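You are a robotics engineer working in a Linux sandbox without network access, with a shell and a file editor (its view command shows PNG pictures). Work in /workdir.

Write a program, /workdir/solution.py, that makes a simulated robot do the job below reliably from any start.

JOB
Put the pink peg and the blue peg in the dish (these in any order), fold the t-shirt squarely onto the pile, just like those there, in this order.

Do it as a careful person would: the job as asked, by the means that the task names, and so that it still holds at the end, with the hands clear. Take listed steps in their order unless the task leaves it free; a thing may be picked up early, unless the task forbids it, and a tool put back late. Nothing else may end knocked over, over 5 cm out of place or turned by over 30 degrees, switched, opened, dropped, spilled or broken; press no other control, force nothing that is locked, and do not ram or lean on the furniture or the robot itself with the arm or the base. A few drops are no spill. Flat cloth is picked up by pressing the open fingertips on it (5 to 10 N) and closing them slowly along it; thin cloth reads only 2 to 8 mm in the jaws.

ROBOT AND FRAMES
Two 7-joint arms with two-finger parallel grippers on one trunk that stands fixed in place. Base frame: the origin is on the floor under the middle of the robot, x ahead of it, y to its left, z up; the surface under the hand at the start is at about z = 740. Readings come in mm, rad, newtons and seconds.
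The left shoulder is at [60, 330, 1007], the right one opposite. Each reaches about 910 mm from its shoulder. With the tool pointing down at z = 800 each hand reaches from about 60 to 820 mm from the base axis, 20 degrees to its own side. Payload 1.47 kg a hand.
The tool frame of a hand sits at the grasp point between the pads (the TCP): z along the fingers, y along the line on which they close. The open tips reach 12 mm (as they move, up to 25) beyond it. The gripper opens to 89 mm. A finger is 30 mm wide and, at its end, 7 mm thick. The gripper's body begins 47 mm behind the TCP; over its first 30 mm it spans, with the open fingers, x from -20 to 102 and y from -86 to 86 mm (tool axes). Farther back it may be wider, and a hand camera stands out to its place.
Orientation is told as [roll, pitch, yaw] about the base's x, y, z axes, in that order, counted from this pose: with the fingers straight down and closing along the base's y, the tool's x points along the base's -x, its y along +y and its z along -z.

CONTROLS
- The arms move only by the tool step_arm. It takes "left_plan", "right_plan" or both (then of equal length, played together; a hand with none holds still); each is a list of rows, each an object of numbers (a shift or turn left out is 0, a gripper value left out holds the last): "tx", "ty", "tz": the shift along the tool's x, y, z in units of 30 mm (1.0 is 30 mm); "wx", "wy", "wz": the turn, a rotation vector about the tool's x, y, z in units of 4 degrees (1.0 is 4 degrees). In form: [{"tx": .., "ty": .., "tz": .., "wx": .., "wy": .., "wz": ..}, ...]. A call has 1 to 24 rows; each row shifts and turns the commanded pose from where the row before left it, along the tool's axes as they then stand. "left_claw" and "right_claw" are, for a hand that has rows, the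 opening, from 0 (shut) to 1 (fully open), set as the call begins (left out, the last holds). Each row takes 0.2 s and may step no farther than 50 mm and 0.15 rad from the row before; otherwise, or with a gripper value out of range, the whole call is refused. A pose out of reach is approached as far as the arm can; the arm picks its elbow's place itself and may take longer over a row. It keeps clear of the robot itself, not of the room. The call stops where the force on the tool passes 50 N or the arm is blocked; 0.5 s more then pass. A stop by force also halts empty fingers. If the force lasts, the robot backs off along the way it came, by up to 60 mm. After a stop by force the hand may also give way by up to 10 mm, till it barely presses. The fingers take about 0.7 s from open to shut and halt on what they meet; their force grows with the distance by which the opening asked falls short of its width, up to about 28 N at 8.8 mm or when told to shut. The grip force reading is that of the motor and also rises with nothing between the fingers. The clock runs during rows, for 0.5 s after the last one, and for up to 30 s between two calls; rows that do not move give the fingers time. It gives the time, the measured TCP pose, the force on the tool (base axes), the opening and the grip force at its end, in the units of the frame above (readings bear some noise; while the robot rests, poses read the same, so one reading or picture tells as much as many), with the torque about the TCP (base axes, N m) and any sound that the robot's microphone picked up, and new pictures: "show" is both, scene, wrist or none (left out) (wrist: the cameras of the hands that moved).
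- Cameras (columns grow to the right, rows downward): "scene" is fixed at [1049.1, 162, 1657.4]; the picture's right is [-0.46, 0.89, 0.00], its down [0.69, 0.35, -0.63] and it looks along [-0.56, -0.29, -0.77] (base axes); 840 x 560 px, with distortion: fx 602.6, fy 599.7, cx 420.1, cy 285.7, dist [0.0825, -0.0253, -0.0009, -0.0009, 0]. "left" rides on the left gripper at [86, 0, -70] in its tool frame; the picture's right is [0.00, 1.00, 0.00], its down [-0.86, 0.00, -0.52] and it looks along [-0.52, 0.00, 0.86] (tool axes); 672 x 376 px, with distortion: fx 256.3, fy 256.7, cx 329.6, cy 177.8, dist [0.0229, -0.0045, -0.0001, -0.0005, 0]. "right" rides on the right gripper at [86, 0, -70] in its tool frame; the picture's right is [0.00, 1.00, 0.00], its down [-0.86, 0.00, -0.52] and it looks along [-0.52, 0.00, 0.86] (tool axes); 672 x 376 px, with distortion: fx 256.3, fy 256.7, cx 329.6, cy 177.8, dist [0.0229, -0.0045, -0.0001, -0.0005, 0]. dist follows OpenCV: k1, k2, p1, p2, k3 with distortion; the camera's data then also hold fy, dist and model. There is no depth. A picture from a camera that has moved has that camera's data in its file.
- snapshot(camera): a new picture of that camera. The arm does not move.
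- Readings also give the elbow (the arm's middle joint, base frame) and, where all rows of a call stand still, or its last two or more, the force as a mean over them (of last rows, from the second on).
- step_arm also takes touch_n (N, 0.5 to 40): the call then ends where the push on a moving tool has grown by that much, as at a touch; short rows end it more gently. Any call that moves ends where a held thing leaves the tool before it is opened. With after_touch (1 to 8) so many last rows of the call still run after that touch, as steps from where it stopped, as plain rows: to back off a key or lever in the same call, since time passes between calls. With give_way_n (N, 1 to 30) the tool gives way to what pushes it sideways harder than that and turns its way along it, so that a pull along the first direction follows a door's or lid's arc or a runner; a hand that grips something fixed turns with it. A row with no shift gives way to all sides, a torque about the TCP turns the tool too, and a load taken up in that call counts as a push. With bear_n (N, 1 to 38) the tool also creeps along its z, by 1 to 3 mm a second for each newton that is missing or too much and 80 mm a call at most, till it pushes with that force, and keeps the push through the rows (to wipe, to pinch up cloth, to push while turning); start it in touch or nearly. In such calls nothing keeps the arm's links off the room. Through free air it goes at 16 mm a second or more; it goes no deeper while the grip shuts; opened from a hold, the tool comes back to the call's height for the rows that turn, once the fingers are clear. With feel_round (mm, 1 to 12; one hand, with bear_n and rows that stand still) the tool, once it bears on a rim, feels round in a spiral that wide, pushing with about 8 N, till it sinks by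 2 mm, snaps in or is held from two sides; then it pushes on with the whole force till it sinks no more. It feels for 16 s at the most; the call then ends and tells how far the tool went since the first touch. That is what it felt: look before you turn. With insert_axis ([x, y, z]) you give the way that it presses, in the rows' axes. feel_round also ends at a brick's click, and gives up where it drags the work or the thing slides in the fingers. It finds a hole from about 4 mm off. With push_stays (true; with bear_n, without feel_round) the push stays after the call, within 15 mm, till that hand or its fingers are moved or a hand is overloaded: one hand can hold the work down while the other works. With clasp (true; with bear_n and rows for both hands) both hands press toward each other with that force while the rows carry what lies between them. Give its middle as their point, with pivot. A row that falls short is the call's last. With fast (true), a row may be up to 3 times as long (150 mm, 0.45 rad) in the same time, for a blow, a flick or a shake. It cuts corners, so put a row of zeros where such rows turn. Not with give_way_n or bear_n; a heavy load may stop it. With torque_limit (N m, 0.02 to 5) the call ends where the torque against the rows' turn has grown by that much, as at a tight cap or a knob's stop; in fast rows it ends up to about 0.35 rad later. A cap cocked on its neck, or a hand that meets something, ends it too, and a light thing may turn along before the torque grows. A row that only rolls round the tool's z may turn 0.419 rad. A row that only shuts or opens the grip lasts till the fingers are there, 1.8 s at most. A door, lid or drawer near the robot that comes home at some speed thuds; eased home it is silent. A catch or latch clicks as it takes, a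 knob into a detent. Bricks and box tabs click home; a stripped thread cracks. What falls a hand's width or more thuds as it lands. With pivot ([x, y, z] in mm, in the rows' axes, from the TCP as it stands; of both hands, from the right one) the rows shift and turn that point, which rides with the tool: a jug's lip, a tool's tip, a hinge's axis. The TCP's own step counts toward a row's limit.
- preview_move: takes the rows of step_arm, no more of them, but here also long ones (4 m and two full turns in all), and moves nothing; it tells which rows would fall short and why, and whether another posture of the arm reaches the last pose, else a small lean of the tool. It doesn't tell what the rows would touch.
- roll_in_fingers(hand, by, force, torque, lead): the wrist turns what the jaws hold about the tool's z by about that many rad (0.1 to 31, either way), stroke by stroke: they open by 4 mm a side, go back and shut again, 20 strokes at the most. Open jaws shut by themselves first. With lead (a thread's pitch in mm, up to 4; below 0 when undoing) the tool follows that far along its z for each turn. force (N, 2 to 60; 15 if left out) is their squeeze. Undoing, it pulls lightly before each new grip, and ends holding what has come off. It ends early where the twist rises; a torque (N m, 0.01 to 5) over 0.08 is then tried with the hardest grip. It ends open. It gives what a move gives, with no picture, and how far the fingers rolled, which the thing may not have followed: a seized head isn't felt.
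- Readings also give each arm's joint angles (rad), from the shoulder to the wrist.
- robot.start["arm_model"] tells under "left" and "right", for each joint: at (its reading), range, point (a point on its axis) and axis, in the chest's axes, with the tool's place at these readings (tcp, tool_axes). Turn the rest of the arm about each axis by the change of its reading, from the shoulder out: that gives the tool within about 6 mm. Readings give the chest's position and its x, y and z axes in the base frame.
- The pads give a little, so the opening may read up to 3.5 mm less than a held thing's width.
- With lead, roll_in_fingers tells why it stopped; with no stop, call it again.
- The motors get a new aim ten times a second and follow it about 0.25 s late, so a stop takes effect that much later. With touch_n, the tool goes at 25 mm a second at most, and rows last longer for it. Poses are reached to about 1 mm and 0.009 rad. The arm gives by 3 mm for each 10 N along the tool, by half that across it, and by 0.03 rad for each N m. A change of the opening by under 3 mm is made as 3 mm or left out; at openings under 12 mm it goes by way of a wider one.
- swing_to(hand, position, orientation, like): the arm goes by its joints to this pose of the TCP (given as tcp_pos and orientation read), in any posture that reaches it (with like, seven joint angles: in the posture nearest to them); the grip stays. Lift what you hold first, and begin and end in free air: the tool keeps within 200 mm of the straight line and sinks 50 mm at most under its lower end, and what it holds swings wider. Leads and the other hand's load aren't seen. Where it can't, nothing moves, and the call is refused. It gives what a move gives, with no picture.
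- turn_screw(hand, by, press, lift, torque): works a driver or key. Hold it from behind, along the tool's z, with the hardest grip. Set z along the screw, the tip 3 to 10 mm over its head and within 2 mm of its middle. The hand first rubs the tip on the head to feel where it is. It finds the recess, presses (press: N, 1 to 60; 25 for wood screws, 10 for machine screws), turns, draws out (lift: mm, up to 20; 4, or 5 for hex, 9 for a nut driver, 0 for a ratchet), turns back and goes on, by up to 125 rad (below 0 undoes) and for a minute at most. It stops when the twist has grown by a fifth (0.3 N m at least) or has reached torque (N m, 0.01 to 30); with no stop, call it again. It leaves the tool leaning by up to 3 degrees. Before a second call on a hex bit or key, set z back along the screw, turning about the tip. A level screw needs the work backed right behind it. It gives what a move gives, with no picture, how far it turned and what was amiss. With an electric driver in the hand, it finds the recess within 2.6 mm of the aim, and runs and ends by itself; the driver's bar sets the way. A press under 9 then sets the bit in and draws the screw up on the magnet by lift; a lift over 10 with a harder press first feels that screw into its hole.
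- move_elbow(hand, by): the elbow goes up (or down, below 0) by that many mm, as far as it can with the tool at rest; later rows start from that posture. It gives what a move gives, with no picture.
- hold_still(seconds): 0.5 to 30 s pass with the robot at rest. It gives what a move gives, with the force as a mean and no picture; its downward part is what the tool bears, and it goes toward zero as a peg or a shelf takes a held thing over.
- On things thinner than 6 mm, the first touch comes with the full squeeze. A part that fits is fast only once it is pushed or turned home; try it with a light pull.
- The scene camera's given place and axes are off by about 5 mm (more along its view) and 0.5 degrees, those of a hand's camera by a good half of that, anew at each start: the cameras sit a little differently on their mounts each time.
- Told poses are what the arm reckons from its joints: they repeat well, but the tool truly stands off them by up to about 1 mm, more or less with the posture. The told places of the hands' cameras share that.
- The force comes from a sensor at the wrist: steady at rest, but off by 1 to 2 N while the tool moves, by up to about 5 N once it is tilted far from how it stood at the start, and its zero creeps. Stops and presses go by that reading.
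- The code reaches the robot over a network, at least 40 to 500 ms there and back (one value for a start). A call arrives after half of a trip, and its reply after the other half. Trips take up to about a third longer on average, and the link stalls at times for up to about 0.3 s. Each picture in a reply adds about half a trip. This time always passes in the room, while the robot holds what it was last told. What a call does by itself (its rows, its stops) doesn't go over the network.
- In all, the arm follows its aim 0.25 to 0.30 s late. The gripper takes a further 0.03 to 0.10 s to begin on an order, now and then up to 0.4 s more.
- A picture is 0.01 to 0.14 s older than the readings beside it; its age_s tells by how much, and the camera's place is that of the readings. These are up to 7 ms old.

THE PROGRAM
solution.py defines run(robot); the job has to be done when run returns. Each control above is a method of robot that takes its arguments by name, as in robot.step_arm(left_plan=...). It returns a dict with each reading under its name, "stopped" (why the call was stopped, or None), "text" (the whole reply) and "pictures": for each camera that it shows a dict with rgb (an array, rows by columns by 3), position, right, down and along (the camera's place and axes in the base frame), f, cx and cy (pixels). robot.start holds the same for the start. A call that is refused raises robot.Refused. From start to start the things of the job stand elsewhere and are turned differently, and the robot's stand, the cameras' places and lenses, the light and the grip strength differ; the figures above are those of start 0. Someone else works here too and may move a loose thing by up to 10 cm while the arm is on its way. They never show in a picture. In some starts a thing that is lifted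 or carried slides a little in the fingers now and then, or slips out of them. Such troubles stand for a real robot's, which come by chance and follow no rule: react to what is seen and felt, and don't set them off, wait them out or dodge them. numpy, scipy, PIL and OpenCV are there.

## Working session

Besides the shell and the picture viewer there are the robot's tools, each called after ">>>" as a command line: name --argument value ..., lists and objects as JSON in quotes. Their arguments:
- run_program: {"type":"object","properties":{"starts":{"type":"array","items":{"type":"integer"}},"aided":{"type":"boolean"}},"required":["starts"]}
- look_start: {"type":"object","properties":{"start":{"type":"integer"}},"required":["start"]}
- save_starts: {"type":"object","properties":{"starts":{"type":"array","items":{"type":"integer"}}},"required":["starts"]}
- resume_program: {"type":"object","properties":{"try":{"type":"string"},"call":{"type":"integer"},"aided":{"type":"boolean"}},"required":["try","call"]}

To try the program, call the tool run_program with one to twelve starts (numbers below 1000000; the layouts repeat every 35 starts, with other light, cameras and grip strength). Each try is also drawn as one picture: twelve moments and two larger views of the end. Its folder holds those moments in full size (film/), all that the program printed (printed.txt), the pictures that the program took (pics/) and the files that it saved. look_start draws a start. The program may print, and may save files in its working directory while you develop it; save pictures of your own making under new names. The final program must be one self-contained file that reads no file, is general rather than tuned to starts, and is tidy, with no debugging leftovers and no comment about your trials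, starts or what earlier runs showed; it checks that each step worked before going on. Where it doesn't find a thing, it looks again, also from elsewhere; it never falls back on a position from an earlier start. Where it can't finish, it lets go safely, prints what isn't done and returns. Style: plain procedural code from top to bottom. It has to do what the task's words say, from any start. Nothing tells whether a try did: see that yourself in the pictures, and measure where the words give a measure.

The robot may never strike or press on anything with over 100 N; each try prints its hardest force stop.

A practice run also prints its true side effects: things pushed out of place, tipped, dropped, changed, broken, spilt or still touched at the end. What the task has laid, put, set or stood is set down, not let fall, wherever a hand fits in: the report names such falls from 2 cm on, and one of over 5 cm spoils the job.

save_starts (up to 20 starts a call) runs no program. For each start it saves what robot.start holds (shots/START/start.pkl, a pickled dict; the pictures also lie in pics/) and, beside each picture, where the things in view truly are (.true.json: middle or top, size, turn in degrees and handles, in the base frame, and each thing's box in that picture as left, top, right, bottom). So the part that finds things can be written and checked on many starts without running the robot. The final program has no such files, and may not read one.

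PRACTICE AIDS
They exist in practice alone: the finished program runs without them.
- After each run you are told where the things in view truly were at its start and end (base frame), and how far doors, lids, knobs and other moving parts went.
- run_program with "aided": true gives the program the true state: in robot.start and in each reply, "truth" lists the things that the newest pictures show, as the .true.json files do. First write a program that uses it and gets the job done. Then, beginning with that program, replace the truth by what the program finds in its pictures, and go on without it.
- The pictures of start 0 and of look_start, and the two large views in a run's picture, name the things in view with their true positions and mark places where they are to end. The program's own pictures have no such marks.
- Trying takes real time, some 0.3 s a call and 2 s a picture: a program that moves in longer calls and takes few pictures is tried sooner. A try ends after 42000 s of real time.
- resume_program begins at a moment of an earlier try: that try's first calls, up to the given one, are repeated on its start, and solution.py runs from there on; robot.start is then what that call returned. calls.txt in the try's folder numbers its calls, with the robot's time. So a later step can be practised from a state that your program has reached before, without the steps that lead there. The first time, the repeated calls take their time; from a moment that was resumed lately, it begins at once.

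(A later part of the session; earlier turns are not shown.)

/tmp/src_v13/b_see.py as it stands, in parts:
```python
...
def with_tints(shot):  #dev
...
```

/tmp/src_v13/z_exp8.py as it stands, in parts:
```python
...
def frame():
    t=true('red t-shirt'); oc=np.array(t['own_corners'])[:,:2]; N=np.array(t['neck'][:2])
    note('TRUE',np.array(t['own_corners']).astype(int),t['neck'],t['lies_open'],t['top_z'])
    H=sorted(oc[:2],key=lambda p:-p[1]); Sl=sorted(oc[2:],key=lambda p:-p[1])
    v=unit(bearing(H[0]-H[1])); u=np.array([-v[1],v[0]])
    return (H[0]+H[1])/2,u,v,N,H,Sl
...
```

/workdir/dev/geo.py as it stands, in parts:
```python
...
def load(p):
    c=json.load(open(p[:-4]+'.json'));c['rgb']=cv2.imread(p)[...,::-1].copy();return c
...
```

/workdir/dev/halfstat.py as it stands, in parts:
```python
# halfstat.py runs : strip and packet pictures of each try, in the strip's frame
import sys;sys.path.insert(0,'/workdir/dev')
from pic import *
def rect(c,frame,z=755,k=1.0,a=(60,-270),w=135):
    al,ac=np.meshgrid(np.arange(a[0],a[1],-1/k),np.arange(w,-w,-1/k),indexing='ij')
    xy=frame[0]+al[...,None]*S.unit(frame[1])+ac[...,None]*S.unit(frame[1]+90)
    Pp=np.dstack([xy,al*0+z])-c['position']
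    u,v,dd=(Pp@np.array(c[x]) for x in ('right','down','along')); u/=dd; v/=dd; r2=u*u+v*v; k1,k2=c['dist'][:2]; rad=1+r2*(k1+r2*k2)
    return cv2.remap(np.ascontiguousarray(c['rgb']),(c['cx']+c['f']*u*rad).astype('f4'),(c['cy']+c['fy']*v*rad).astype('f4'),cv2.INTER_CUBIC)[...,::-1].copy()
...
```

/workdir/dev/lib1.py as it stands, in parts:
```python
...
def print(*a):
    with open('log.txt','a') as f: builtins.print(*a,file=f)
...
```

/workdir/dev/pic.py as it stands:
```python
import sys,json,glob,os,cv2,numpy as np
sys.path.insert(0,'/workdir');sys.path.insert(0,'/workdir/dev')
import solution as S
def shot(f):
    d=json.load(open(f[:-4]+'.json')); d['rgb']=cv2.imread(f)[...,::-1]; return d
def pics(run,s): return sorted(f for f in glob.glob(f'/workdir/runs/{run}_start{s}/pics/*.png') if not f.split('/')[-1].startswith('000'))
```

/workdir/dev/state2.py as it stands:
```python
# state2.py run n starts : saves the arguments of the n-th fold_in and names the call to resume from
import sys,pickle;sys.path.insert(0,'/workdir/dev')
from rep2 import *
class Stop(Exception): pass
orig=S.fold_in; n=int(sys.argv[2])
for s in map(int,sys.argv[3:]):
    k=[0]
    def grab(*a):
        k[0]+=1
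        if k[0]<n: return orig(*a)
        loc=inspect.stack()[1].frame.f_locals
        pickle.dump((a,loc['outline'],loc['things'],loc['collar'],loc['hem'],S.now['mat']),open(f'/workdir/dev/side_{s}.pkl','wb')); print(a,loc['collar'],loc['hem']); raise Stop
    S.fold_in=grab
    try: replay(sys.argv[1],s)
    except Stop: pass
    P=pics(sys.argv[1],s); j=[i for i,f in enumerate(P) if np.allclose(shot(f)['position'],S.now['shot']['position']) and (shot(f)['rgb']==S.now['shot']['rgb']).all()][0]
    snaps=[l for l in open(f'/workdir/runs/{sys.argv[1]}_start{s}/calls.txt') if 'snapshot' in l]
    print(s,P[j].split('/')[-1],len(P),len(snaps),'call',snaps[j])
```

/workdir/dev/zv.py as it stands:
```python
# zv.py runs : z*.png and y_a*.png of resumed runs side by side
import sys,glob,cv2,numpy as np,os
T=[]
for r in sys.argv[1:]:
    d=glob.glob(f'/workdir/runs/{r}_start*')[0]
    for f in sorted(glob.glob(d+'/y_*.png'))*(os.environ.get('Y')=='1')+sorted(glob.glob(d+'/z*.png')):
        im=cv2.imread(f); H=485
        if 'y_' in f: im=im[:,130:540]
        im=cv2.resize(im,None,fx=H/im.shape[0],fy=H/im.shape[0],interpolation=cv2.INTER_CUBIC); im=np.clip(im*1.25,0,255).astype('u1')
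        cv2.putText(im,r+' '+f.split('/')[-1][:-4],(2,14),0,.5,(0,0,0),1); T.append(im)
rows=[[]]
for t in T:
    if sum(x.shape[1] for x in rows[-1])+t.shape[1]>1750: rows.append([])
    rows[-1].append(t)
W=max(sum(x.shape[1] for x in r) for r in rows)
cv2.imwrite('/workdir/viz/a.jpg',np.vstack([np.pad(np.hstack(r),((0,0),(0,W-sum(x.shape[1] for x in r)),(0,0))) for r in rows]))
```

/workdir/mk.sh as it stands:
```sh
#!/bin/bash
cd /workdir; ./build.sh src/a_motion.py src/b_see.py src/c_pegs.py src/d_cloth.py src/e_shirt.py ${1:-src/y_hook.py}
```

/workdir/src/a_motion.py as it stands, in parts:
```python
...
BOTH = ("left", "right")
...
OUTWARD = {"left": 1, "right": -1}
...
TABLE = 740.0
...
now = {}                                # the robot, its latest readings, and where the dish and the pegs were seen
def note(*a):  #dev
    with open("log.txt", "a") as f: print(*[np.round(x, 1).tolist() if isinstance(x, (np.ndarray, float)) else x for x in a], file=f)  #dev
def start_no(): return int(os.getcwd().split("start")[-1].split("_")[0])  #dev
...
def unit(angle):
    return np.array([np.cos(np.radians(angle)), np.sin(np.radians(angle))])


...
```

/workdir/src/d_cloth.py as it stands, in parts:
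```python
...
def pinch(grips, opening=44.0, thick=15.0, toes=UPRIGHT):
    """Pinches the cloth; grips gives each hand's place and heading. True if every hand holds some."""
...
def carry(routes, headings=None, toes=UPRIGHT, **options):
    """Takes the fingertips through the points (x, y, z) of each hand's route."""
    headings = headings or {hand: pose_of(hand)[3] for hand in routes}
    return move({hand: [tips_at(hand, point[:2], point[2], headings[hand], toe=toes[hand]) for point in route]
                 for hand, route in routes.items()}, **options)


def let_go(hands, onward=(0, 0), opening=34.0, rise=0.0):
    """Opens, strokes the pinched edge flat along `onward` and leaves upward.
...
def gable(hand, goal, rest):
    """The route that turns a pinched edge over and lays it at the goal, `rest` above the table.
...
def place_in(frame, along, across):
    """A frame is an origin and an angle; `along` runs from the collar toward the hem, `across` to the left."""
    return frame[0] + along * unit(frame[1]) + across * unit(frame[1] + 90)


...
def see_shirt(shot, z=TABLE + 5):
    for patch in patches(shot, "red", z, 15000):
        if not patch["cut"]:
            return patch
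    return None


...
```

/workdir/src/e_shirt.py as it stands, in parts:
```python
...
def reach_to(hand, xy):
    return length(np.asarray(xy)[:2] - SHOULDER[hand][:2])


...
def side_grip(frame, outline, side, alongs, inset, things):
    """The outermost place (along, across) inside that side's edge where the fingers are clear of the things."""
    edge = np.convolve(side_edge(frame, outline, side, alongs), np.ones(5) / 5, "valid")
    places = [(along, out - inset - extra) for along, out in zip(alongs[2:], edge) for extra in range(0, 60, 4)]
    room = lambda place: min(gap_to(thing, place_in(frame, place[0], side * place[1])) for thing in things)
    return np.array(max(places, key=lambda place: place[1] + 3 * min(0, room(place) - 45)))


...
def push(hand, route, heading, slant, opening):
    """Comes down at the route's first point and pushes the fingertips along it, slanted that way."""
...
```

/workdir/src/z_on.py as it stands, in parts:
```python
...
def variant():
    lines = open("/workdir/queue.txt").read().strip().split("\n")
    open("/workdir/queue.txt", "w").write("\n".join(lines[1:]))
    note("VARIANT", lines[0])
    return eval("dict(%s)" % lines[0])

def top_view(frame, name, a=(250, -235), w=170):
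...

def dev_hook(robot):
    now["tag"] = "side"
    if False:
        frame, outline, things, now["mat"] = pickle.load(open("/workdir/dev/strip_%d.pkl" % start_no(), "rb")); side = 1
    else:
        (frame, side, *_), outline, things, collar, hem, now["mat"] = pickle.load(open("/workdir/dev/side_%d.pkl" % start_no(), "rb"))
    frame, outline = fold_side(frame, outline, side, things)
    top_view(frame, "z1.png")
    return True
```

View /workdir/viz/a.jpg

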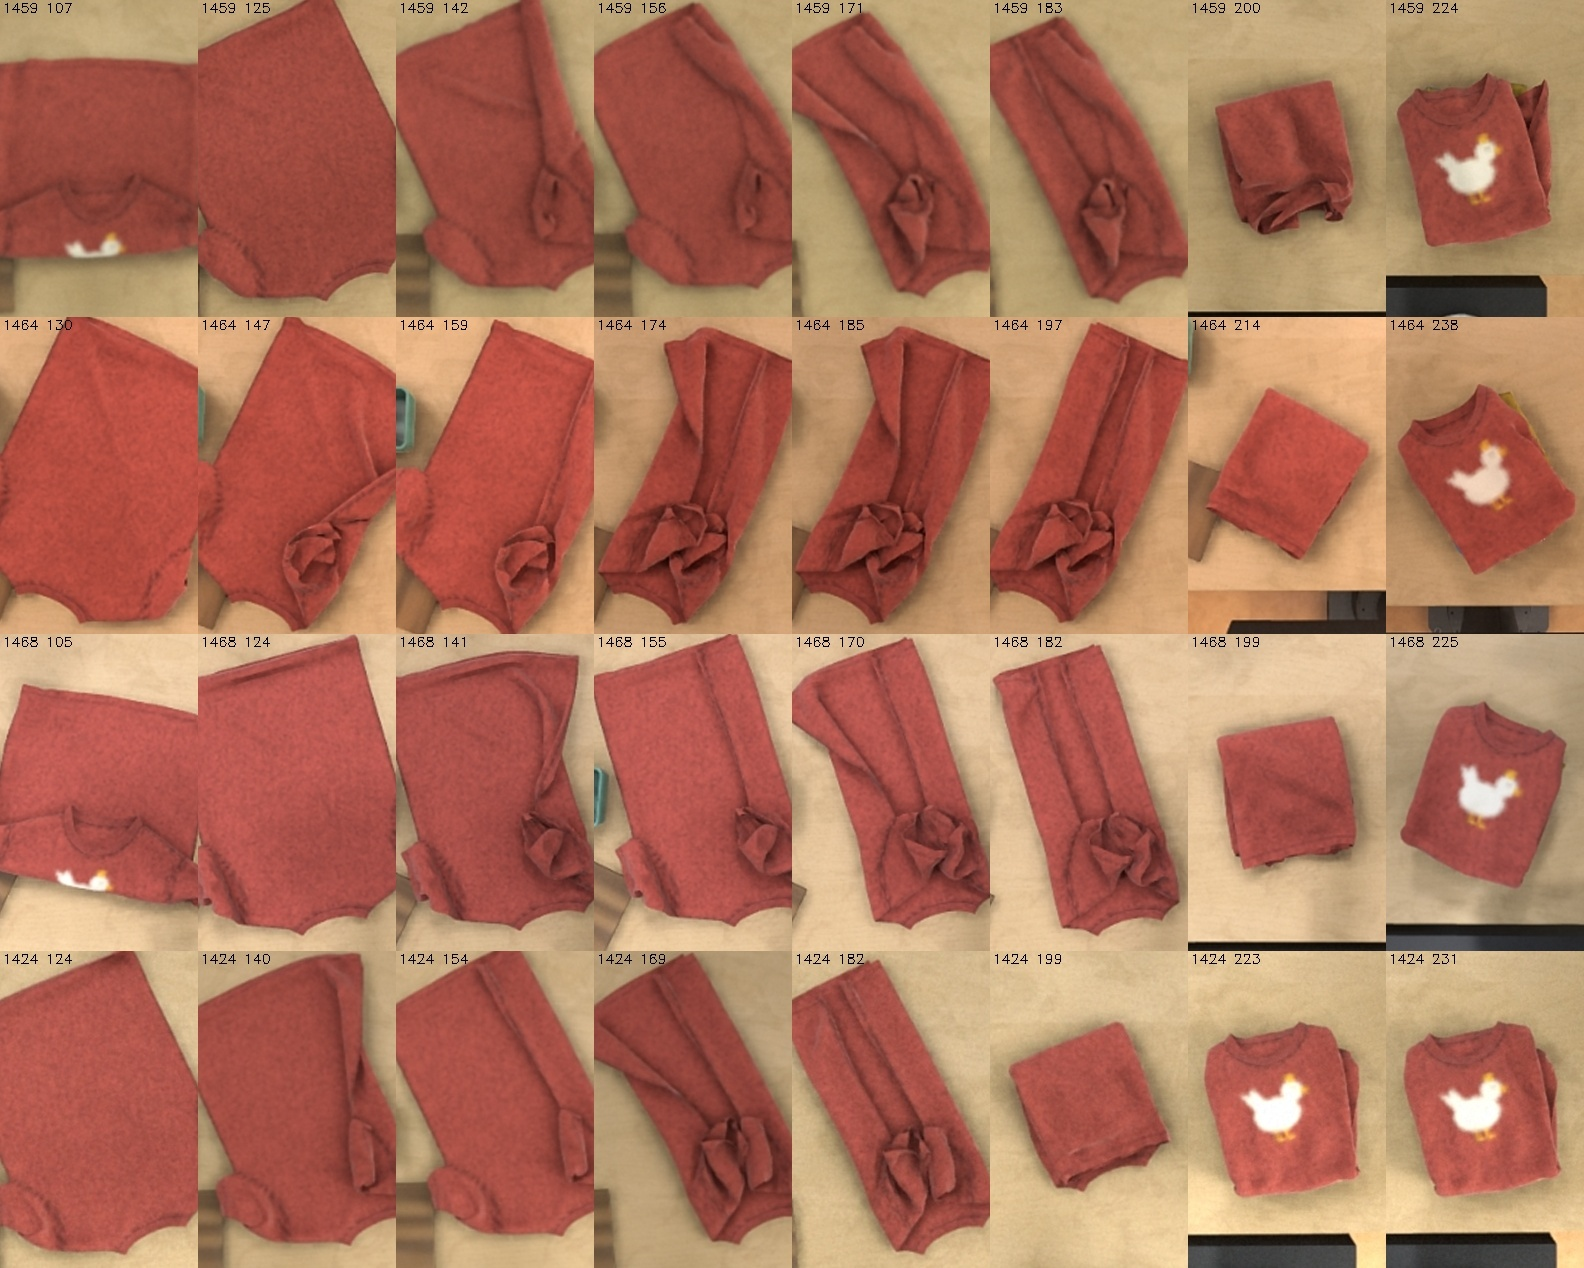

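```bash
cd /workdir && ls runs/080_start1468 runs/080_start1468/film; cat > dev/zoom.py <<'E'
# zoom.py run start x y angle z pic... : top views in a given frame
import sys;sys.path.insert(0,'/workdir/dev')
from halfstat import *
run,s=sys.argv[1:3]; x,y,a,z=map(float,sys.argv[3:7]); T=[]
for n in sys.argv[7:]:
    f=[f for f in pics(run,s) if f.split('/')[-1].startswith(n)][0]
    im=rect(S.with_tints(shot(f)),(np.array([x,y]),a),z=z,a=(250,-250),w=170); im=np.clip(im*1.3,0,255).astype('u1')
    for c in (-90,0,90): cv2.line(im,(170+c,0),(170+c,12),(0,0,0))
    cv2.putText(im,n,(2,24),0,.5,(0,0,0),1); T.append(im)
cv2.imwrite('/workdir/viz/a.jpg',np.hstack(T))
E
cat dev/rep2.py; python - <<'E'
import sys;sys.path.insert(0,'/workdir/dev')
from halfstat import *
for f in pics('080','1459')[-12:]:
    c=S.with_tints(shot(f)); p=S.see_shirt(c,750)
    print(f.split('/')[-1], p and (p['middle'].round(),round(p['axis'])))
E
```

```text
runs/080_start1468:
calls.txt
film
film.png
pics
printed.txt
solution.py

runs/080_start1468/film:
00_0s.png
01_20s.png
02_42s.png
03_58s.png
04_82s.png
05_101s.png
06_133s.png
07_159s.png
08_200s.png
09_234s.png
10_291s.png
11_331s.png
# rep2.py run starts : replays the shirt part of a stripped try on its own pictures, kinematically, with the dev build's log
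import sys,inspect;sys.path.insert(0,'/workdir/dev')
from pic import *
import fake
def replay(run,s):
    P=pics(run,s); os.makedirs(f'/tmp/fake_start{s}',exist_ok=True);os.chdir(f'/tmp/fake_start{s}');open('log.txt','w')
    # first picture of the shirt part: the last one taken from 480 before the first one that shows the pile from 400
    sh=[shot(f) for f in P]
    k=next(i for i,c in enumerate(sh) if abs(c['position'][2]-1220-103)<200 and S.see_pile(S.with_tints(dict(c))) is not None and i>3 and abs(c['position'][1]-S.see_pile(S.with_tints(dict(c)))['middle'][1])<250)
    for back in (1,2,3):
        if S.see_dish(S.with_tints(dict(sh[k-back]))) is not None: break
    seq=sh[k-back:]; names=P[k-back:]
    class Fk(fake.Fake):
        def snapshot(s_,camera):
            if camera=='scene' and 'lay_on_pile' in [x.function for x in inspect.stack()]: return {'pictures':{camera:s_.start['pictures']['scene']}}
            if not seq: raise StopIteration
            c=seq.pop(0); n=names.pop(0).split('/')[-1]
            if camera not in n: S.note('MISMATCH',camera,n)
            return {'pictures':{camera:c}}
    S.put_peg_in_dish=lambda *a:True
    S.now.clear()
    try: S.run(Fk(s%35))
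    except StopIteration: S.note('OUT OF PICTURES')
    return open('log.txt').read().split('\n')
if __name__=='__main__':
    for s in sys.argv[2:]:
        L=replay(sys.argv[1],int(s)); print('==',s)
        for l in L:
            if l.split(' ')[0] in os.environ.get('T','STRIP PACKET END MISMATCH OUT FRAME').split(): print(l[:230])Traceback (most recent call last):
  File "<stdin>", line 4, in <module>
AttributeError: module 'solution' has no attribute 'with_tints'
```

View /workdir/runs/080_start1468/film.png

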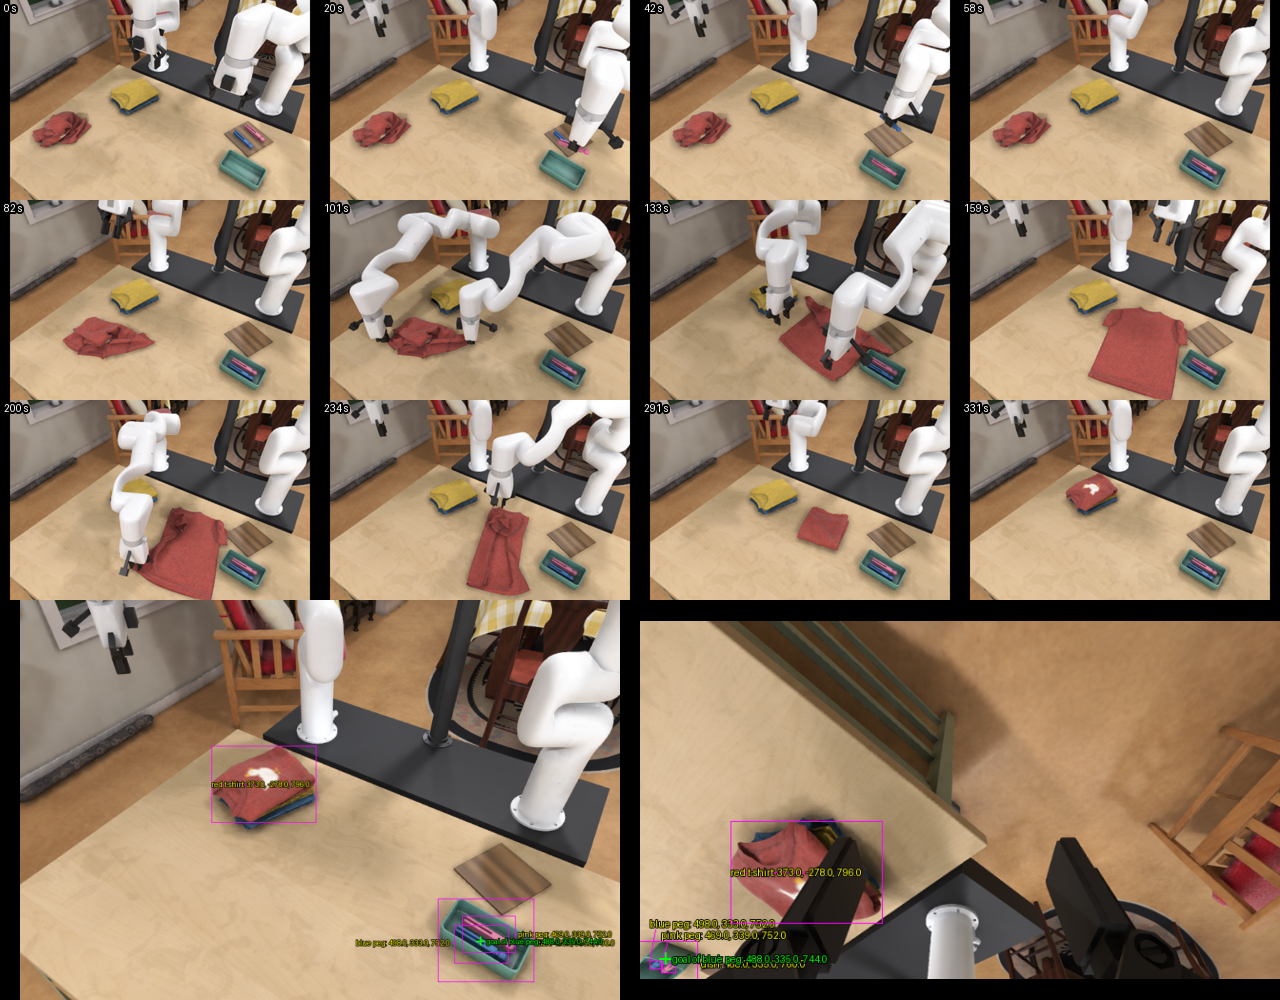

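```bash
cd /workdir && ./mk.sh && python - <<'E'
for d in ('080_start1468','061_start1433'):
    L=[l.split() for l in open(f'/workdir/runs/{d}/calls.txt')]
    t=0; out=[]
    for l in L:
        dt=float(l[1])-t; t=float(l[1]); k=l[3]
        out.append(f"\n[{l[0]}]" if k=='snapshot' else ('S' if k=='swing_to' else '')+f"{dt:.1f}")
    print(d,' '.join(out))
E
T="STRIP PACKET END MISMATCH OUT SIDE BULGE" python dev/rep2.py 080 1459 1464 1468
```

```text
built
080_start1468 S3.7 S3.5 
[3] 
[4] 1.3 S2.0 
[7] 1.4 1.9 0.8 1.0 1.2 2.4 
[14] 2.3 2.2 1.0 1.2 S2.7 1.4 
[21] 
[22] 
[23] 
[24] 1.4 S2.2 
[27] 1.5 2.0 0.8 1.2 1.4 1.4 
[34] 1.7 2.4 1.0 1.4 S2.4 1.2 
[41] 
[42] 
[43] 
[44] 
[45] S2.0 S1.8 
[48] S1.6 
[50] S3.4 
[52] S4.1 1.6 1.5 0.8 1.8 3.0 1.2 1.6 S3.0 1.2 
[63] S2.2 S3.8 1.8 1.7 1.6 0.9 5.6 4.7 1.6 0.9 0.8 0.8 0.9 0.8 0.8 4.2 1.2 2.4 S3.6 S1.6 1.2 
[85] S2.8 S3.3 2.4 1.7 1.6 0.8 1.2 4.0 5.5 1.2 1.6 S3.5 S2.4 1.2 
[100] S3.1 S3.0 1.7 1.9 0.8 5.6 2.1 
[108] 1.9 1.0 2.4 S3.2 S2.9 
[114] S3.1 S3.0 2.2 2.0 0.8 5.6 3.2 1.2 1.6 S2.4 S2.9 
[126] S2.7 1.6 1.9 0.8 1.6 2.9 
[133] 1.4 1.0 2.4 S1.3 1.2 
[139] S1.8 1.4 2.0 0.8 1.2 3.3 1.0 1.6 S2.1 1.2 
[150] S2.4 S3.5 1.6 2.0 1.9 0.8 1.9 4.0 1.2 0.8 2.4 S3.9 S2.8 1.2 
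[165] S2.6 S2.1 1.2 
[169] S1.2 
[171] S2.9 S3.8 1.4 2.7 2.5 0.9 1.9 1.1 2.4 3.2 3.4 1.2 1.6 S4.0 S2.7 1.2 
[188] S3.1
061_start1433 S3.5 S3.2 
[3] 
[4] 1.3 S2.1 
[7] 1.3 1.9 0.8 1.0 1.2 2.4 
[14] 2.3 2.2 1.0 1.2 S2.6 1.6 
[21] 
[22] 
[23] 
[24] 1.3 S2.2 
[27] 1.4 1.9 0.8 1.0 1.3 2.2 
[34] 1.5 2.6 1.0 2.0 S2.4 1.2 
[41] 
[42] 
[43] 
[44] 
[45] S2.6 S2.4 
[48] S1.5 
[50] S3.4 
[52] S3.5 1.5 1.8 0.7 1.2 2.8 1.4 2.4 S3.0 1.2 
[63] S2.3 S4.4 1.8 1.7 1.5 0.8 2.5 4.7 0.8 1.6 0.8 0.8 0.8 0.8 0.8 4.2 1.2 1.8 S3.6 S2.4 2.0 
[85] S2.1 S3.3 1.7 1.7 1.6 0.8 1.2 4.0 5.1 1.0 1.8 S2.9 S2.3 1.2 
[100] S3.1 S2.9 1.8 1.9 0.7 1.6 2.7 
[108] 1.3 1.8 1.6 S3.2 S2.9 
[114] S3.2 1.5 2.0 0.8 1.6 2.0 1.0 1.6 S2.1 1.5 
[125] S2.0 1.6 1.7 0.8 1.2 2.6 
[132] 1.1 1.2 2.4 S1.3 1.2 
[138] S2.4 S4.3 1.6 1.9 1.9 0.8 1.8 5.0 1.9 1.0 1.6 S4.1 S2.7 1.2 
[153] S3.2 S2.2 1.2 
[157] S1.4 
[159] S2.8 S3.8 1.4 2.6 2.6 0.8 1.2 1.2 2.2 4.0 4.0 1.2 2.5 S4.2 S2.5 1.2 
[176] S2.1 0.9 6.1 1.9 S1.7 1.4 
[183] S3.0
== 1459
SIDE -1 2 True [-108.9, 202.0] [507.8, 1.4] 25.4 [124, 185, 201, 165, 163, 163, 158] [83, 84, 84, 84, 94, 106, 116] 851.0
SIDE -1 3 True [198.1, 114.7] [507.8, 1.4] 25.4 [124, 186, 201, 165, 163, 163, 158] [83, 87, 91, 91, 85, 79, 66] 851.0
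SIDE 1 2 True [-75.5, 196.5] [508.1, 0.7] 25.7 [91, 88, 84, 85, 88, 105, 135] [82, 87, 90, 91, 86, 79, 66] 851.0
SIDE 1 3 True [168.7, 136.0] [508.2, 0.5] 25.3 [90, 88, 85, 86, 86, 91, 93] [82, 87, 91, 91, 86, 79, 67] 851.0
STRIP [510.1, -3.6] 22.9 -217.5 224.1 106.3 -53.3 [212.8, 213.1]
PACKET [519.6, -27.1] 11.5 213.4 [175.7, 187.9, 190.2, 189.8, 182.4] PILE [358.7, -349.3] 11.3 [364.0, -353.0, 771.0] -80.0 slant 22.5
END [-119.2, -116.7] [110.2, 96.7] [-87, -93, -97, -102, -105, -107, -109, -113] [92, 91, 92, 92, 93, 94, 93, 95] 851.0 [364.0, -353.0, 771.0] -80.0
BULGE 1.4 [73.9, 95.3] 4.9 [71.4, -113.0]
== 1464
SIDE -1 2 True [-105.7, 171.8] [494.0, 339.7] -24.8 [136, 190, 207, 163, 162, 162, 160] [79, 90, 91, 95, 112, 136, 155] 851.0
SIDE -1 3 True [164.2, 152.4] [494.0, 339.7] -24.8 [133, 190, 207, 164, 162, 162, 162] [75, 90, 84, 88, 86, 82, 78] 851.0
SIDE 1 2 True [-89.4, 201.5] [492.9, 337.4] -23.8 [94, 92, 84, 84, 84, 102, 131] [71, 89, 85, 87, 86, 82, 78] 851.0
SIDE 1 3 True [168.9, 132.5] [492.9, 337.4] -23.8 [94, 92, 85, 84, 84, 100, 129] [72, 89, 85, 88, 87, 82, 78] 851.0
SIDE 1 3 True [168.9, 130.4] [492.9, 337.4] -23.8 [94, 92, 86, 86, 87, 93, 95] [71, 89, 85, 88, 86, 82, 77] 851.0
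STRIP [492.3, 336.0] -25.9 -216.4 226.0 104.0 -67.7 [214.3, 220.8]
PACKET [487.5, 326.0] -30.8 214.4 [174.9, 179.7, 183.2, 182.8, 184.9] PILE [428.6, 9.3] 31.4 [431.0, 8.0, 771.0] -60.0 slant 0.0
END [-115.5, -88.0] [119.6, 94.6] [-87, -83, -81, -79, -82, -80, -84, -79] [88, 87, 89, 90, 91, 92, 94, 93] 851.0 [431.0, 8.0, 771.0] -60.0
BULGE 6.2 [66.0, 88.4] 9.9 [50.9, -73.4]
== 1468
SIDE -1 2 True [-72.4, 187.3] [501.5, 77.3] 16.1 [112, 188, 189, 159, 158, 157, 155] [89, 91, 89, 88, 102, 136, 129] 851.0
SIDE -1 3 True [162.5, 146.8] [501.6, 76.9] 16.6 [110, 186, 189, 159, 158, 157, 155] [87, 90, 89, 88, 87, 88, 85] 851.0
SIDE 1 2 True [-95.5, 184.0] [502.2, 74.9] 17.4 [100, 98, 91, 91, 91, 109, 140] [85, 90, 89, 88, 87, 87, 86] 851.0
SIDE 1 3 True [171.4, 137.3] [502.2, 74.9] 17.4 [100, 99, 92, 92, 91, 91, 85] [85, 89, 88, 88, 87, 87, 86] 851.0
STRIP [501.6, 76.7] 16.0 -210.9 221.9 89.9 -82.3 [211.9, 213.2]
PACKET [506.6, 58.9] 8.0 210.7 [192.3, 194.3, 192.3, 188.4, 185.8] PILE [376.0, -282.0] -21.8 [375.0, -276.0, 771.0] -110.0 slant 27.5
END [-110.7, -94.3] [121.8, 98.8] [-91, -93, -94, -93, -93, -92, -92, -89] [90, 92, 92, 93, 95, 96, 97, 98] 851.0 [375.0, -276.0, 771.0] -110.0
BULGE 5.8 [78.2, 93.3] 9.0 [61.6, -81.8]
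```

```bash
cd /workdir && python - <<'E'
import glob,re,collections
# closings that took 5.4-5.8 s, per try
for d in sorted(glob.glob('runs/0[2-8]*_start*')):
    L=[l.split() for l in open(d+'/calls.txt') if len(l.split())>=4]
    T=[float(l[1]) for l in L]; dt=[b-a for a,b in zip([0]+T,T)]
    hit=[(i+1,round(dt[i],1)) for i in range(1,len(dt)) if dt[i]>3.3 and L[i][3]=='step_arm' and dt[i-1]<0.95 and L[i-1][3]=='step_arm' and 1.3<dt[i-2]<3 and L[i-2][3]=='step_arm']
    if hit and len(L)>160: print(d,hit)
E
grep -h "stopped" runs/0[12]*/log.txt | grep -v "changed by as much" | sed 's/.*w[0-9.]* //' | cut -c1-110 | sort | uniq -c | sort -rn | head
```

```text
runs/020_start1092 [(57, 5.6), (144, 5.6), (196, 5.7)]
runs/020_start1098 [(70, 5.6), (106, 5.6), (157, 5.7)]
runs/020_start1105 [(130, 5.5), (156, 5.6)]
runs/020_start1122 [(175, 5.6)]
runs/020_start1125 [(57, 5.8), (70, 5.7)]
runs/020_start1152 [(130, 5.7), (157, 5.6)]
runs/021_start1105 [(130, 5.5), (156, 5.6)]
runs/022_start1105 [(130, 5.5), (156, 5.6)]
runs/023_start1105 [(130, 5.5), (156, 5.6)]
runs/024_start1105 [(130, 5.5), (156, 5.6)]
runs/025_start1105 [(130, 5.5), (156, 5.6)]
runs/026_start1105 [(130, 5.5), (156, 5.6)]
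runs/027_start1226 [(83, 5.7), (118, 5.6)]
runs/027_start1228 [(57, 5.5), (70, 5.5)]
runs/027_start1234 [(188, 5.6)]
runs/027_start1235 [(159, 5.7), (177, 5.8)]
runs/027_start1242 [(130, 5.7), (144, 5.7)]
runs/027_start1244 [(72, 5.7)]
runs/027_start1247 [(70, 5.8)]
runs/027_start1250 [(112, 5.6), (147, 5.6)]
runs/031_start1295 [(132, 5.8), (168, 5.8)]
runs/031_start1299 [(132, 5.6), (145, 5.6)]
runs/031_start1302 [(131, 5.6)]
runs/031_start1303 [(63, 5.7)]
runs/031_start1307 [(117, 5.7)]
runs/031_start1315 [(131, 5.6), (177, 5.6)]
runs/031_start1321 [(182, 5.8)]
runs/031_start1328 [(157, 5.7)]
runs/032_start1376 [(70, 5.6), (105, 5.6), (130, 5.6)]
runs/032_start1380 [(106, 5.6), (157, 5.6)]
runs/032_start1381 [(57, 5.6)]
runs/032_start1386 [(190, 5.8)]
runs/032_start1392 [(120, 5.5)]
runs/032_start1395 [(105, 5.6)]
runs/032_start1397 [(57, 5.6), (70, 5.6)]
runs/033_start1392 [(120, 5.5), (148, 5.6)]
runs/043_start1376 [(70, 5.6), (105, 5.6), (130, 5.6)]
runs/044_start1376 [(70, 5.6), (105, 5.6), (130, 5.6)]
runs/045_start1376 [(70, 5.6), (105, 5.6), (130, 5.6), (175, 5.6)]
runs/046_start1376 [(70, 5.6), (105, 5.6), (130, 5.6)]
runs/047_start1376 [(70, 5.6), (105, 5.6), (130, 5.6)]
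runs/048_start1376 [(70, 5.6), (105, 5.6), (130, 5.6), (175, 5.6)]
runs/049_start1376 [(70, 5.6), (105, 5.6), (130, 5.6), (175, 5.6)]
runs/050_start1244 [(72, 5.7)]
runs/051_start1244 [(72, 5.7)]
runs/052_start1244 [(72, 5.7)]
runs/053_start1376 [(70, 5.6), (105, 5.6), (130, 5.6)]
runs/054_start1376 [(70, 5.6), (105, 5.6), (130, 5.6)]
runs/055_start1376 [(70, 5.6), (105, 5.6), (130, 5.6)]
runs/060_start1244 [(72, 5.7)]
runs/061_start1405 [(70, 5.7)]
runs/061_start1406 [(57, 5.6)]
runs/061_start1411 [(59, 5.6)]
runs/061_start1423 [(136, 5.7), (148, 5.7)]
runs/061_start1424 [(70, 5.6)]
runs/061_start1427 [(64, 5.7), (113, 5.6), (127, 5.7)]
runs/061_start1429 [(72, 5.7)]
runs/061_start1432 [(72, 5.7), (85, 5.6)]
runs/080_start1437 [(130, 5.6), (157, 5.6)]
runs/080_start1440 [(179, 5.7)]
runs/080_start1444 [(70, 5.7)]
runs/080_start1451 [(70, 5.6), (106, 5.6), (131, 5.6)]
runs/080_start1464 [(122, 5.8)]
runs/080_start1468 [(70, 5.6), (106, 5.6), (120, 5.6)]
      3 the measured o 
      1 the measured  
      1 5 (left hand): the force on the tool passed its limit at 50 N (the readings are from  
      1 5 (left hand): the arm was blocked (arm near the other arm); the commanded pose is no 
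      1 4 (left hand): the arm was blocked (arm near the other arm); the commanded pose is no 
      1 18 (left hand): the force on the tool passed its limit at 52 N (the readings are from 
      1 1 (right hand): the force on the tool passed its limit at 50 N (the readings are from 
```

```bash
cd /workdir && rm -f viz/a.jpg && python dev/zoom.py 080 1459 508 0 25 750 142 156 183 200 && ls runs/080_start1459/film
```

```text
00_0s.png
01_25s.png
02_43s.png
03_67s.png
04_89s.png
05_115s.png
06_139s.png
07_182s.png
08_214s.png
09_265s.png
10_312s.png
11_382s.png
```

View /workdir/viz/a.jpg

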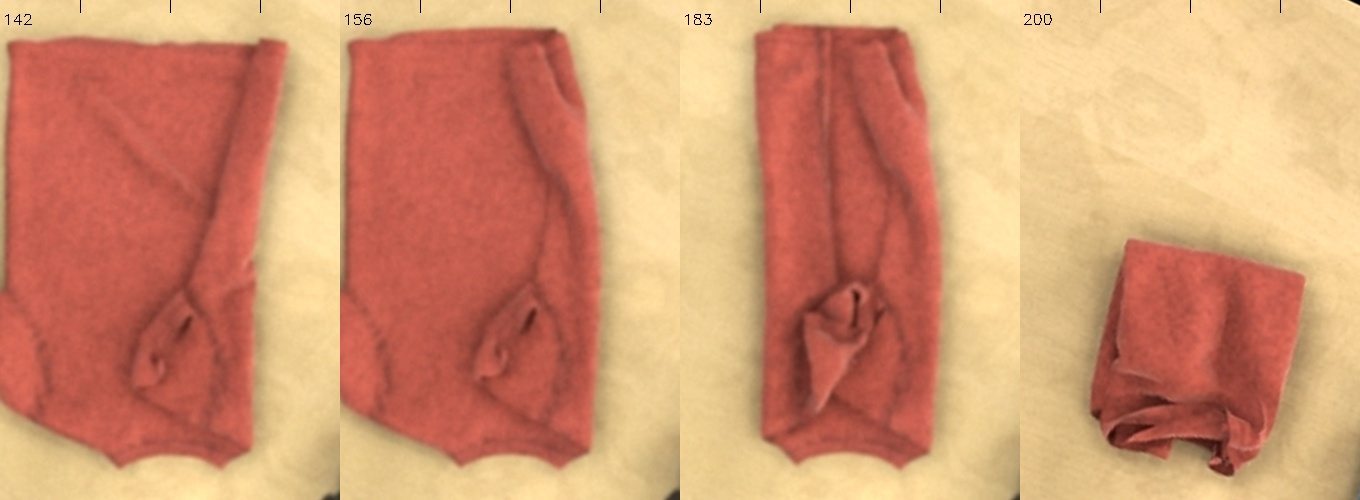

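```bash
cd /workdir && sed -i 's/def grab(\*a):/def grab(*a,**kw):/; s/return orig(\*a)/return orig(*a,**kw)/' dev/state2.py && python dev/state2.py 080 2 1459 && python - <<'E'
s=open('/workdir/src/z_side.py').read()
head=s[:s.index('def dev_hook')]
open('/workdir/src/z_on.py','w').write(head+'''def dev_hook(robot):
    now["tag"] = "side"
    v = variant()
    (frame, side, grip, goal, opening, rest), outline, things, collar, hem, now["mat"] = pickle.load(open("/workdir/dev/side_%d.pkl" % start_no(), "rb"))
    env = dict(hem=hem, g=grip, to=goal)
    at = lambda along, across, up: [*place_in(frame, along, side * across), TABLE + up]
    inward = -side * unit(frame[1] + 90)
    hand = min(BOTH, key=lambda hand: max(reach_to(hand, at(*grip, 0)), reach_to(hand, at(*goal, 0)) - 70, 690) - side * OUTWARD[hand])
    if "sweep" in v:
        push(hand, [at(*p) for p in eval(v["sweep"], env)], frame[1], v.get("slant", 20), 0)
        outline = top_view(frame, "z0.png")
        grip = env["g"] = side_grip(frame, outline, side, np.arange(hem - 90, hem - 8, 4), 5, things)
        if grip[1] < 125: return True
        goal = goal[0], 17
    if "grip" in v: grip = env["g"] = eval(v["grip"], env)
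    note("GRIP", hand, np.array(grip), np.array(goal))
    if pinch({hand: (place_in(frame, grip[0], side * grip[1]), frame[1])}, v.get("open", opening), thick=25):
        route = [at(*p) for p in eval(v["route"], env)] if "route" in v else gable(hand, place_in(frame, goal[0], side * goal[1]), rest)
        carry({hand: route}, {hand: frame[1]}, step=35)
    let_go([hand], v.get("stroke", 8) * inward, 30)
    top_view(frame, "z1.png")
    return True
''')
E
./mk.sh src/z_on.py; cat > queue.txt <<'E'
sweep="[(hem-22,55,6),(hem-22,110,6),(hem-22,165,8)]"
route="[(g[0],107,40),(g[0],75,68),(g[0],25,50),(g[0],42,11)]"
E
```

```text
((array([507.80002049,   1.36271559]), np.float64(25.403711941293377)), -1, array([198.06950951, 114.68644954]), (np.float64(198.06950951197146), np.float64(38.3135504622805)), 24, 11) -216.8712235825075 216.06950951197146
1459 142_left.png 31 31 call 114 216.7 s snapshot

built
```

>>> resume_program --try "080_start1459" --call 114

```text
start 1459: the program ran to its end; ended at 233 s after 7 calls; force stops 0; side effects: none; picture: runs/081_start1459/film.png
truly, at the start (base frame, mm): pink peg middle [267.0, 218.0, 754.0], turned -89.0 degrees; line dish top [457.0, 294.0, 744.0], turned 96.0 degrees; blue peg middle [337.0, 219.0, 754.0], turned -89.0 degrees; red t-shirt middle [687.0, -444.0, 772.0], its own corners (two of the hem, then the upper outer ends) [[608.0, -452.0, 741.0], [680.0, -441.0, 741.0], [740.0, -541.0, 741.0], [629.0, -369.0, 741.0]], the middle of its top edge [771.0, -464.0, 745.0], 21% lying open; folded yellow t-shirt middle [364.0, -353.0, 771.0], turned -80.0 degrees; folded blue t-shirt middle [375.0, -341.0, 750.0], turned -83.0 degrees; wooden mat middle [302.0, 219.0, 743.0],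 turned -89.0 degrees; dish middle [457.0, 294.0, 760.0], turned 96.0 degrees
truly, at the end (base frame, mm): pink peg middle [437.0, 291.0, 752.0], turned -84.0 degrees; line dish top [455.0, 294.0, 744.0], turned 96.0 degrees; blue peg middle [467.0, 293.0, 752.0], turned -84.0 degrees; red t-shirt middle [489.0, 23.0, 747.0], its own corners (two of the hem, then the upper outer ends) [[630.0, 234.0, 743.0], [738.0, 9.0, 755.0], [390.0, -41.0, 759.0], [374.0, 109.0, 752.0]], the middle of its top edge [324.0, -86.0, 742.0], 72% lying open; folded yellow t-shirt middle [364.0, -353.0, 771.0], turned -80.0 degrees; folded blue t-shirt middle [375.0, -341.0, 750.0], turned -83.0 degrees
```

>>> resume_program --try "080_start1459" --call 114

```text
start 1459: the program ran to its end; ended at 242 s after 12 calls; force stops 0; side effects: none; picture: runs/082_start1459/film.png
truly, at the start (base frame, mm): pink peg middle [267.0, 218.0, 754.0], turned -89.0 degrees; line dish top [457.0, 294.0, 744.0], turned 96.0 degrees; blue peg middle [337.0, 219.0, 754.0], turned -89.0 degrees; red t-shirt middle [687.0, -444.0, 772.0], its own corners (two of the hem, then the upper outer ends) [[608.0, -452.0, 741.0], [680.0, -441.0, 741.0], [740.0, -541.0, 741.0], [629.0, -369.0, 741.0]], the middle of its top edge [771.0, -464.0, 745.0], 21% lying open; folded yellow t-shirt middle [364.0, -353.0, 771.0], turned -80.0 degrees; folded blue t-shirt middle [375.0, -341.0, 750.0], turned -83.0 degrees; wooden mat middle [302.0, 219.0, 743.0], turned -89.0 degrees; dish middle [457.0, 294.0, 760.0], turned 96.0 degrees
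truly, at the end (base frame, mm): pink peg middle [437.0, 291.0, 752.0], turned -84.0 degrees; line dish top [455.0, 294.0, 744.0], turned 96.0 degrees; blue peg middle [467.0, 293.0, 752.0], turned -84.0 degrees; red t-shirt middle [490.0, 25.0, 746.0], its own corners (two of the hem, then the upper outer ends) [[632.0, 234.0, 742.0], [696.0, 77.0, 749.0], [394.0, -40.0, 760.0], [374.0, 109.0, 752.0]], the middle of its top edge [324.0, -86.0, 742.0], 72% lying open; folded yellow t-shirt middle [364.0, -353.0, 771.0], turned -80.0 degrees; folded blue t-shirt middle [375.0, -341.0, 750.0], turned -83.0 degrees
```

```bash
cd /workdir && rm -f viz/a.jpg && python dev/zv.py 081 082; cut -c1-200 runs/081_start1459/log.txt | head -12
```

```text
VARIANT sweep="[(hem-22,55,6),(hem-22,110,6),(hem-22,165,8)]"
#1 swin t=220.3 real=5  
#2 swin t=223.8 real=5  
#3 step t=225.9 real=3 r [702, 43, 855, 25, 15, -14] F[0.2, 0.4, -0.1] w0.0  
   SHORT right [703.1, 42.4, 803.7, 25.4, 8.6, -18.1] [702.1, 42.7, 855.4, 25.5, 15.4, -13.8] [0.667, 1.272, -0.154, 0.417, -0.209, 1.382, 0.215]
#4 step t=227.2 real=2 r [702, 43, 904, 25, 23, -10] F[-0.3, 0.2, -0.5] w0.0  
#5 swin t=230.0 real=5  
#6 swin t=232.4 real=4  
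#7 snap t=232.4 real=1  PIC
```

View /workdir/viz/a.jpg

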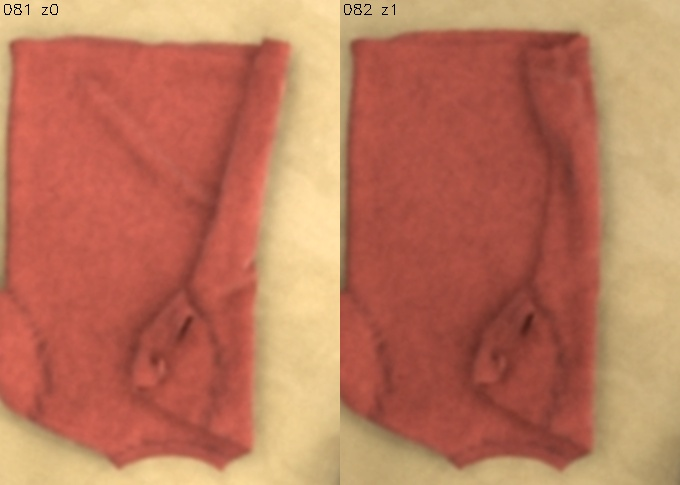

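```bash
cd /workdir && cat > queue.txt <<'E'
route="(lambda L:[(g[0]+s*(to[0]-g[0]),g[1]+s*(17+L-g[1])-1.3*L*o,11+(85-L)*h) for s,h,o in ((0.1,0.4,0),(0.4,0.95,0),(0.6,0.95,1),(0.88,0.42,1),(1,0,0))])(136-g[1])"
route="(lambda L:[(g[0]+s*(to[0]-g[0]),g[1]+s*(17+L-g[1])-1.3*L*o,11+85*h) for s,h,o in ((0.1,0.4,0),(0.4,0.95,0),(0.6,0.95,1),(0.88,0.42,1),(1,0,0))])(136-g[1])"
route="(lambda L:[(g[0]+s*(to[0]-g[0]),g[1]+s*(17+L-g[1])-1.3*L*o,11+(85-L)*h) for s,h,o in ((0.1,0.4,0),(0.4,0.95,0),(0.6,0.95,1),(0.88,0.42,1),(1,0,0))])(136-g[1])"
E
```

```text
(no output)
```

>>> resume_program --try "080_start1459" --call 114

```text
start 1459: the program ran to its end; ended at 241 s after 12 calls; force stops 0; side effects: none; picture: runs/083_start1459/film.png
truly, at the start (base frame, mm): pink peg middle [267.0, 218.0, 754.0], turned -89.0 degrees; line dish top [457.0, 294.0, 744.0], turned 96.0 degrees; blue peg middle [337.0, 219.0, 754.0], turned -89.0 degrees; red t-shirt middle [687.0, -444.0, 772.0], its own corners (two of the hem, then the upper outer ends) [[608.0, -452.0, 741.0], [680.0, -441.0, 741.0], [740.0, -541.0, 741.0], [629.0, -369.0, 741.0]], the middle of its top edge [771.0, -464.0, 745.0], 21% lying open; folded yellow t-shirt middle [364.0, -353.0, 771.0], turned -80.0 degrees; folded blue t-shirt middle [375.0, -341.0, 750.0], turned -83.0 degrees; wooden mat middle [302.0, 219.0, 743.0], turned -89.0 degrees; dish middle [457.0, 294.0, 760.0], turned 96.0 degrees
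truly, at the end (base frame, mm): pink peg middle [437.0, 291.0, 752.0], turned -84.0 degrees; line dish top [455.0, 294.0, 744.0], turned 96.0 degrees; blue peg middle [467.0, 293.0, 752.0], turned -84.0 degrees; red t-shirt middle [491.0, 26.0, 747.0], its own corners (two of the hem, then the upper outer ends) [[633.0, 235.0, 742.0], [687.0, 92.0, 748.0], [398.0, -40.0, 760.0], [374.0, 109.0, 752.0]], the middle of its top edge [325.0, -86.0, 742.0], 71% lying open; folded yellow t-shirt middle [364.0, -353.0, 771.0], turned -80.0 degrees; folded blue t-shirt middle [375.0, -341.0, 750.0], turned -83.0 degrees
```

>>> resume_program --try "080_start1459" --call 114

```text
start 1459: the program ran to its end; ended at 243 s after 12 calls; force stops 0; side effects: none; picture: runs/084_start1459/film.png
truly, at the start (base frame, mm): pink peg middle [267.0, 218.0, 754.0], turned -89.0 degrees; line dish top [457.0, 294.0, 744.0], turned 96.0 degrees; blue peg middle [337.0, 219.0, 754.0], turned -89.0 degrees; red t-shirt middle [687.0, -444.0, 772.0], its own corners (two of the hem, then the upper outer ends) [[608.0, -452.0, 741.0], [680.0, -441.0, 741.0], [740.0, -541.0, 741.0], [629.0, -369.0, 741.0]], the middle of its top edge [771.0, -464.0, 745.0], 21% lying open; folded yellow t-shirt middle [364.0, -353.0, 771.0], turned -80.0 degrees; folded blue t-shirt middle [375.0, -341.0, 750.0], turned -83.0 degrees; wooden mat middle [302.0, 219.0, 743.0], turned -89.0 degrees; dish middle [457.0, 294.0, 760.0], turned 96.0 degrees
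truly, at the end (base frame, mm): pink peg middle [437.0, 291.0, 752.0], turned -84.0 degrees; line dish top [455.0, 294.0, 744.0], turned 96.0 degrees; blue peg middle [467.0, 293.0, 752.0], turned -84.0 degrees; red t-shirt middle [491.0, 25.0, 746.0], its own corners (two of the hem, then the upper outer ends) [[631.0, 235.0, 742.0], [695.0, 84.0, 748.0], [396.0, -40.0, 760.0], [374.0, 109.0, 752.0]], the middle of its top edge [325.0, -86.0, 742.0], 72% lying open; folded yellow t-shirt middle [364.0, -353.0, 771.0], turned -80.0 degrees; folded blue t-shirt middle [375.0, -341.0, 750.0], turned -83.0 degrees
```

>>> resume_program --try "061_start1419" --call 113

```text
start 1419: the program ran to its end; ended at 238 s after 11 calls; force stops 0; side effects: none; picture: runs/085_start1419/film.png
truly, at the start (base frame, mm): pink peg middle [332.0, 116.0, 754.0], turned -17.0 degrees; line dish top [557.0, 101.0, 744.0], turned -79.0 degrees; blue peg middle [353.0, 183.0, 754.0], turned -17.0 degrees; red t-shirt middle [711.0, -599.0, 772.0], its own corners (two of the hem, then the upper outer ends) [[634.0, -584.0, 741.0], [706.0, -594.0, 741.0], [735.0, -707.0, 741.0], [677.0, -511.0, 741.0]], the middle of its top edge [787.0, -642.0, 745.0], 21% lying open; dish middle [557.0, 101.0, 760.0], turned -79.0 degrees; wooden mat middle [343.0, 149.0, 743.0], turned -17.0 degrees; folded yellow t-shirt middle [411.0, -578.0, 771.0], turned -71.0 degrees; folded blue t-shirt middle [420.0, -568.0, 750.0], turned -74.0 degrees
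truly, at the end (base frame, mm): pink peg middle [540.0, 97.0, 752.0], turned -79.0 degrees; line dish top [557.0, 101.0, 744.0], turned -79.0 degrees; blue peg middle [569.0, 103.0, 752.0], turned -79.0 degrees; red t-shirt middle [477.0, -148.0, 746.0], its own corners (two of the hem, then the upper outer ends) [[678.0, 23.0, 742.0], [690.0, -156.0, 756.0], [405.0, -242.0, 764.0], [375.0, -12.0, 753.0]], the middle of its top edge [289.0, -211.0, 742.0], 73% lying open
```

```bash
cd /workdir && rm -f viz/a.jpg && python dev/zv.py 082 083 084 085 078; cut -c1-200 runs/084_start1459/log.txt | head -14
```

```text
VARIANT route="(lambda L:[(g[0]+s*(to[0]-g[0]),g[1]+s*(17+L-g[1])-1.3*L*o,11+85*h) for s,h,o in ((0.1,0.4,0),(0.4,0.95,0),(0.6,0.95,1),(0.88,0.42,1),(1,0,0))])(136-g[1])"
GRIP right [198.1, 114.7] [198.1, 38.3]
#1 swin t=220.3 real=5  
#2 swin t=222.7 real=3  
#3 step t=224.4 real=5 r [733, -19, 792, 25, 9, 5] F[-0.1, 0.1, 0.7] w24.4  
#4 step t=226.7 real=21 r [732, -19, 772, 25, 9, 4] F[0.0, 0.2, 1.1] w24.4 stopped in row 7 (right hand): the force on the tool changed by as much as was asked; the commanded  
#5 step t=227.8 real=13 r [733, -19, 771, 25, 9, 4] F[-0.4, -0.3, 3.3] w24.4  
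#6 step t=229.1 real=17 r [733, -19, 771, 25, 9, 5] F[0.0, 0.4, 3.0] w2.4  
#7 step t=232.0 real=31 r [699, 49, 776, 26, 11, 6] F[0.2, -0.4, 0.1] w2.4  
#8 step t=233.5 real=16 r [698, 49, 776, 26, 11, 6] F[0.3, 0.5, -0.2] w30.4  
#9 step t=235.6 real=16 r [694, 58, 895, 26, 11, 6] F[0.0, 0.1, 0.5] w30.4  
#10 swin t=238.9 real=5  
#11 swin t=242.1 real=4  
#12 snap t=242.1 real=2  PIC
```

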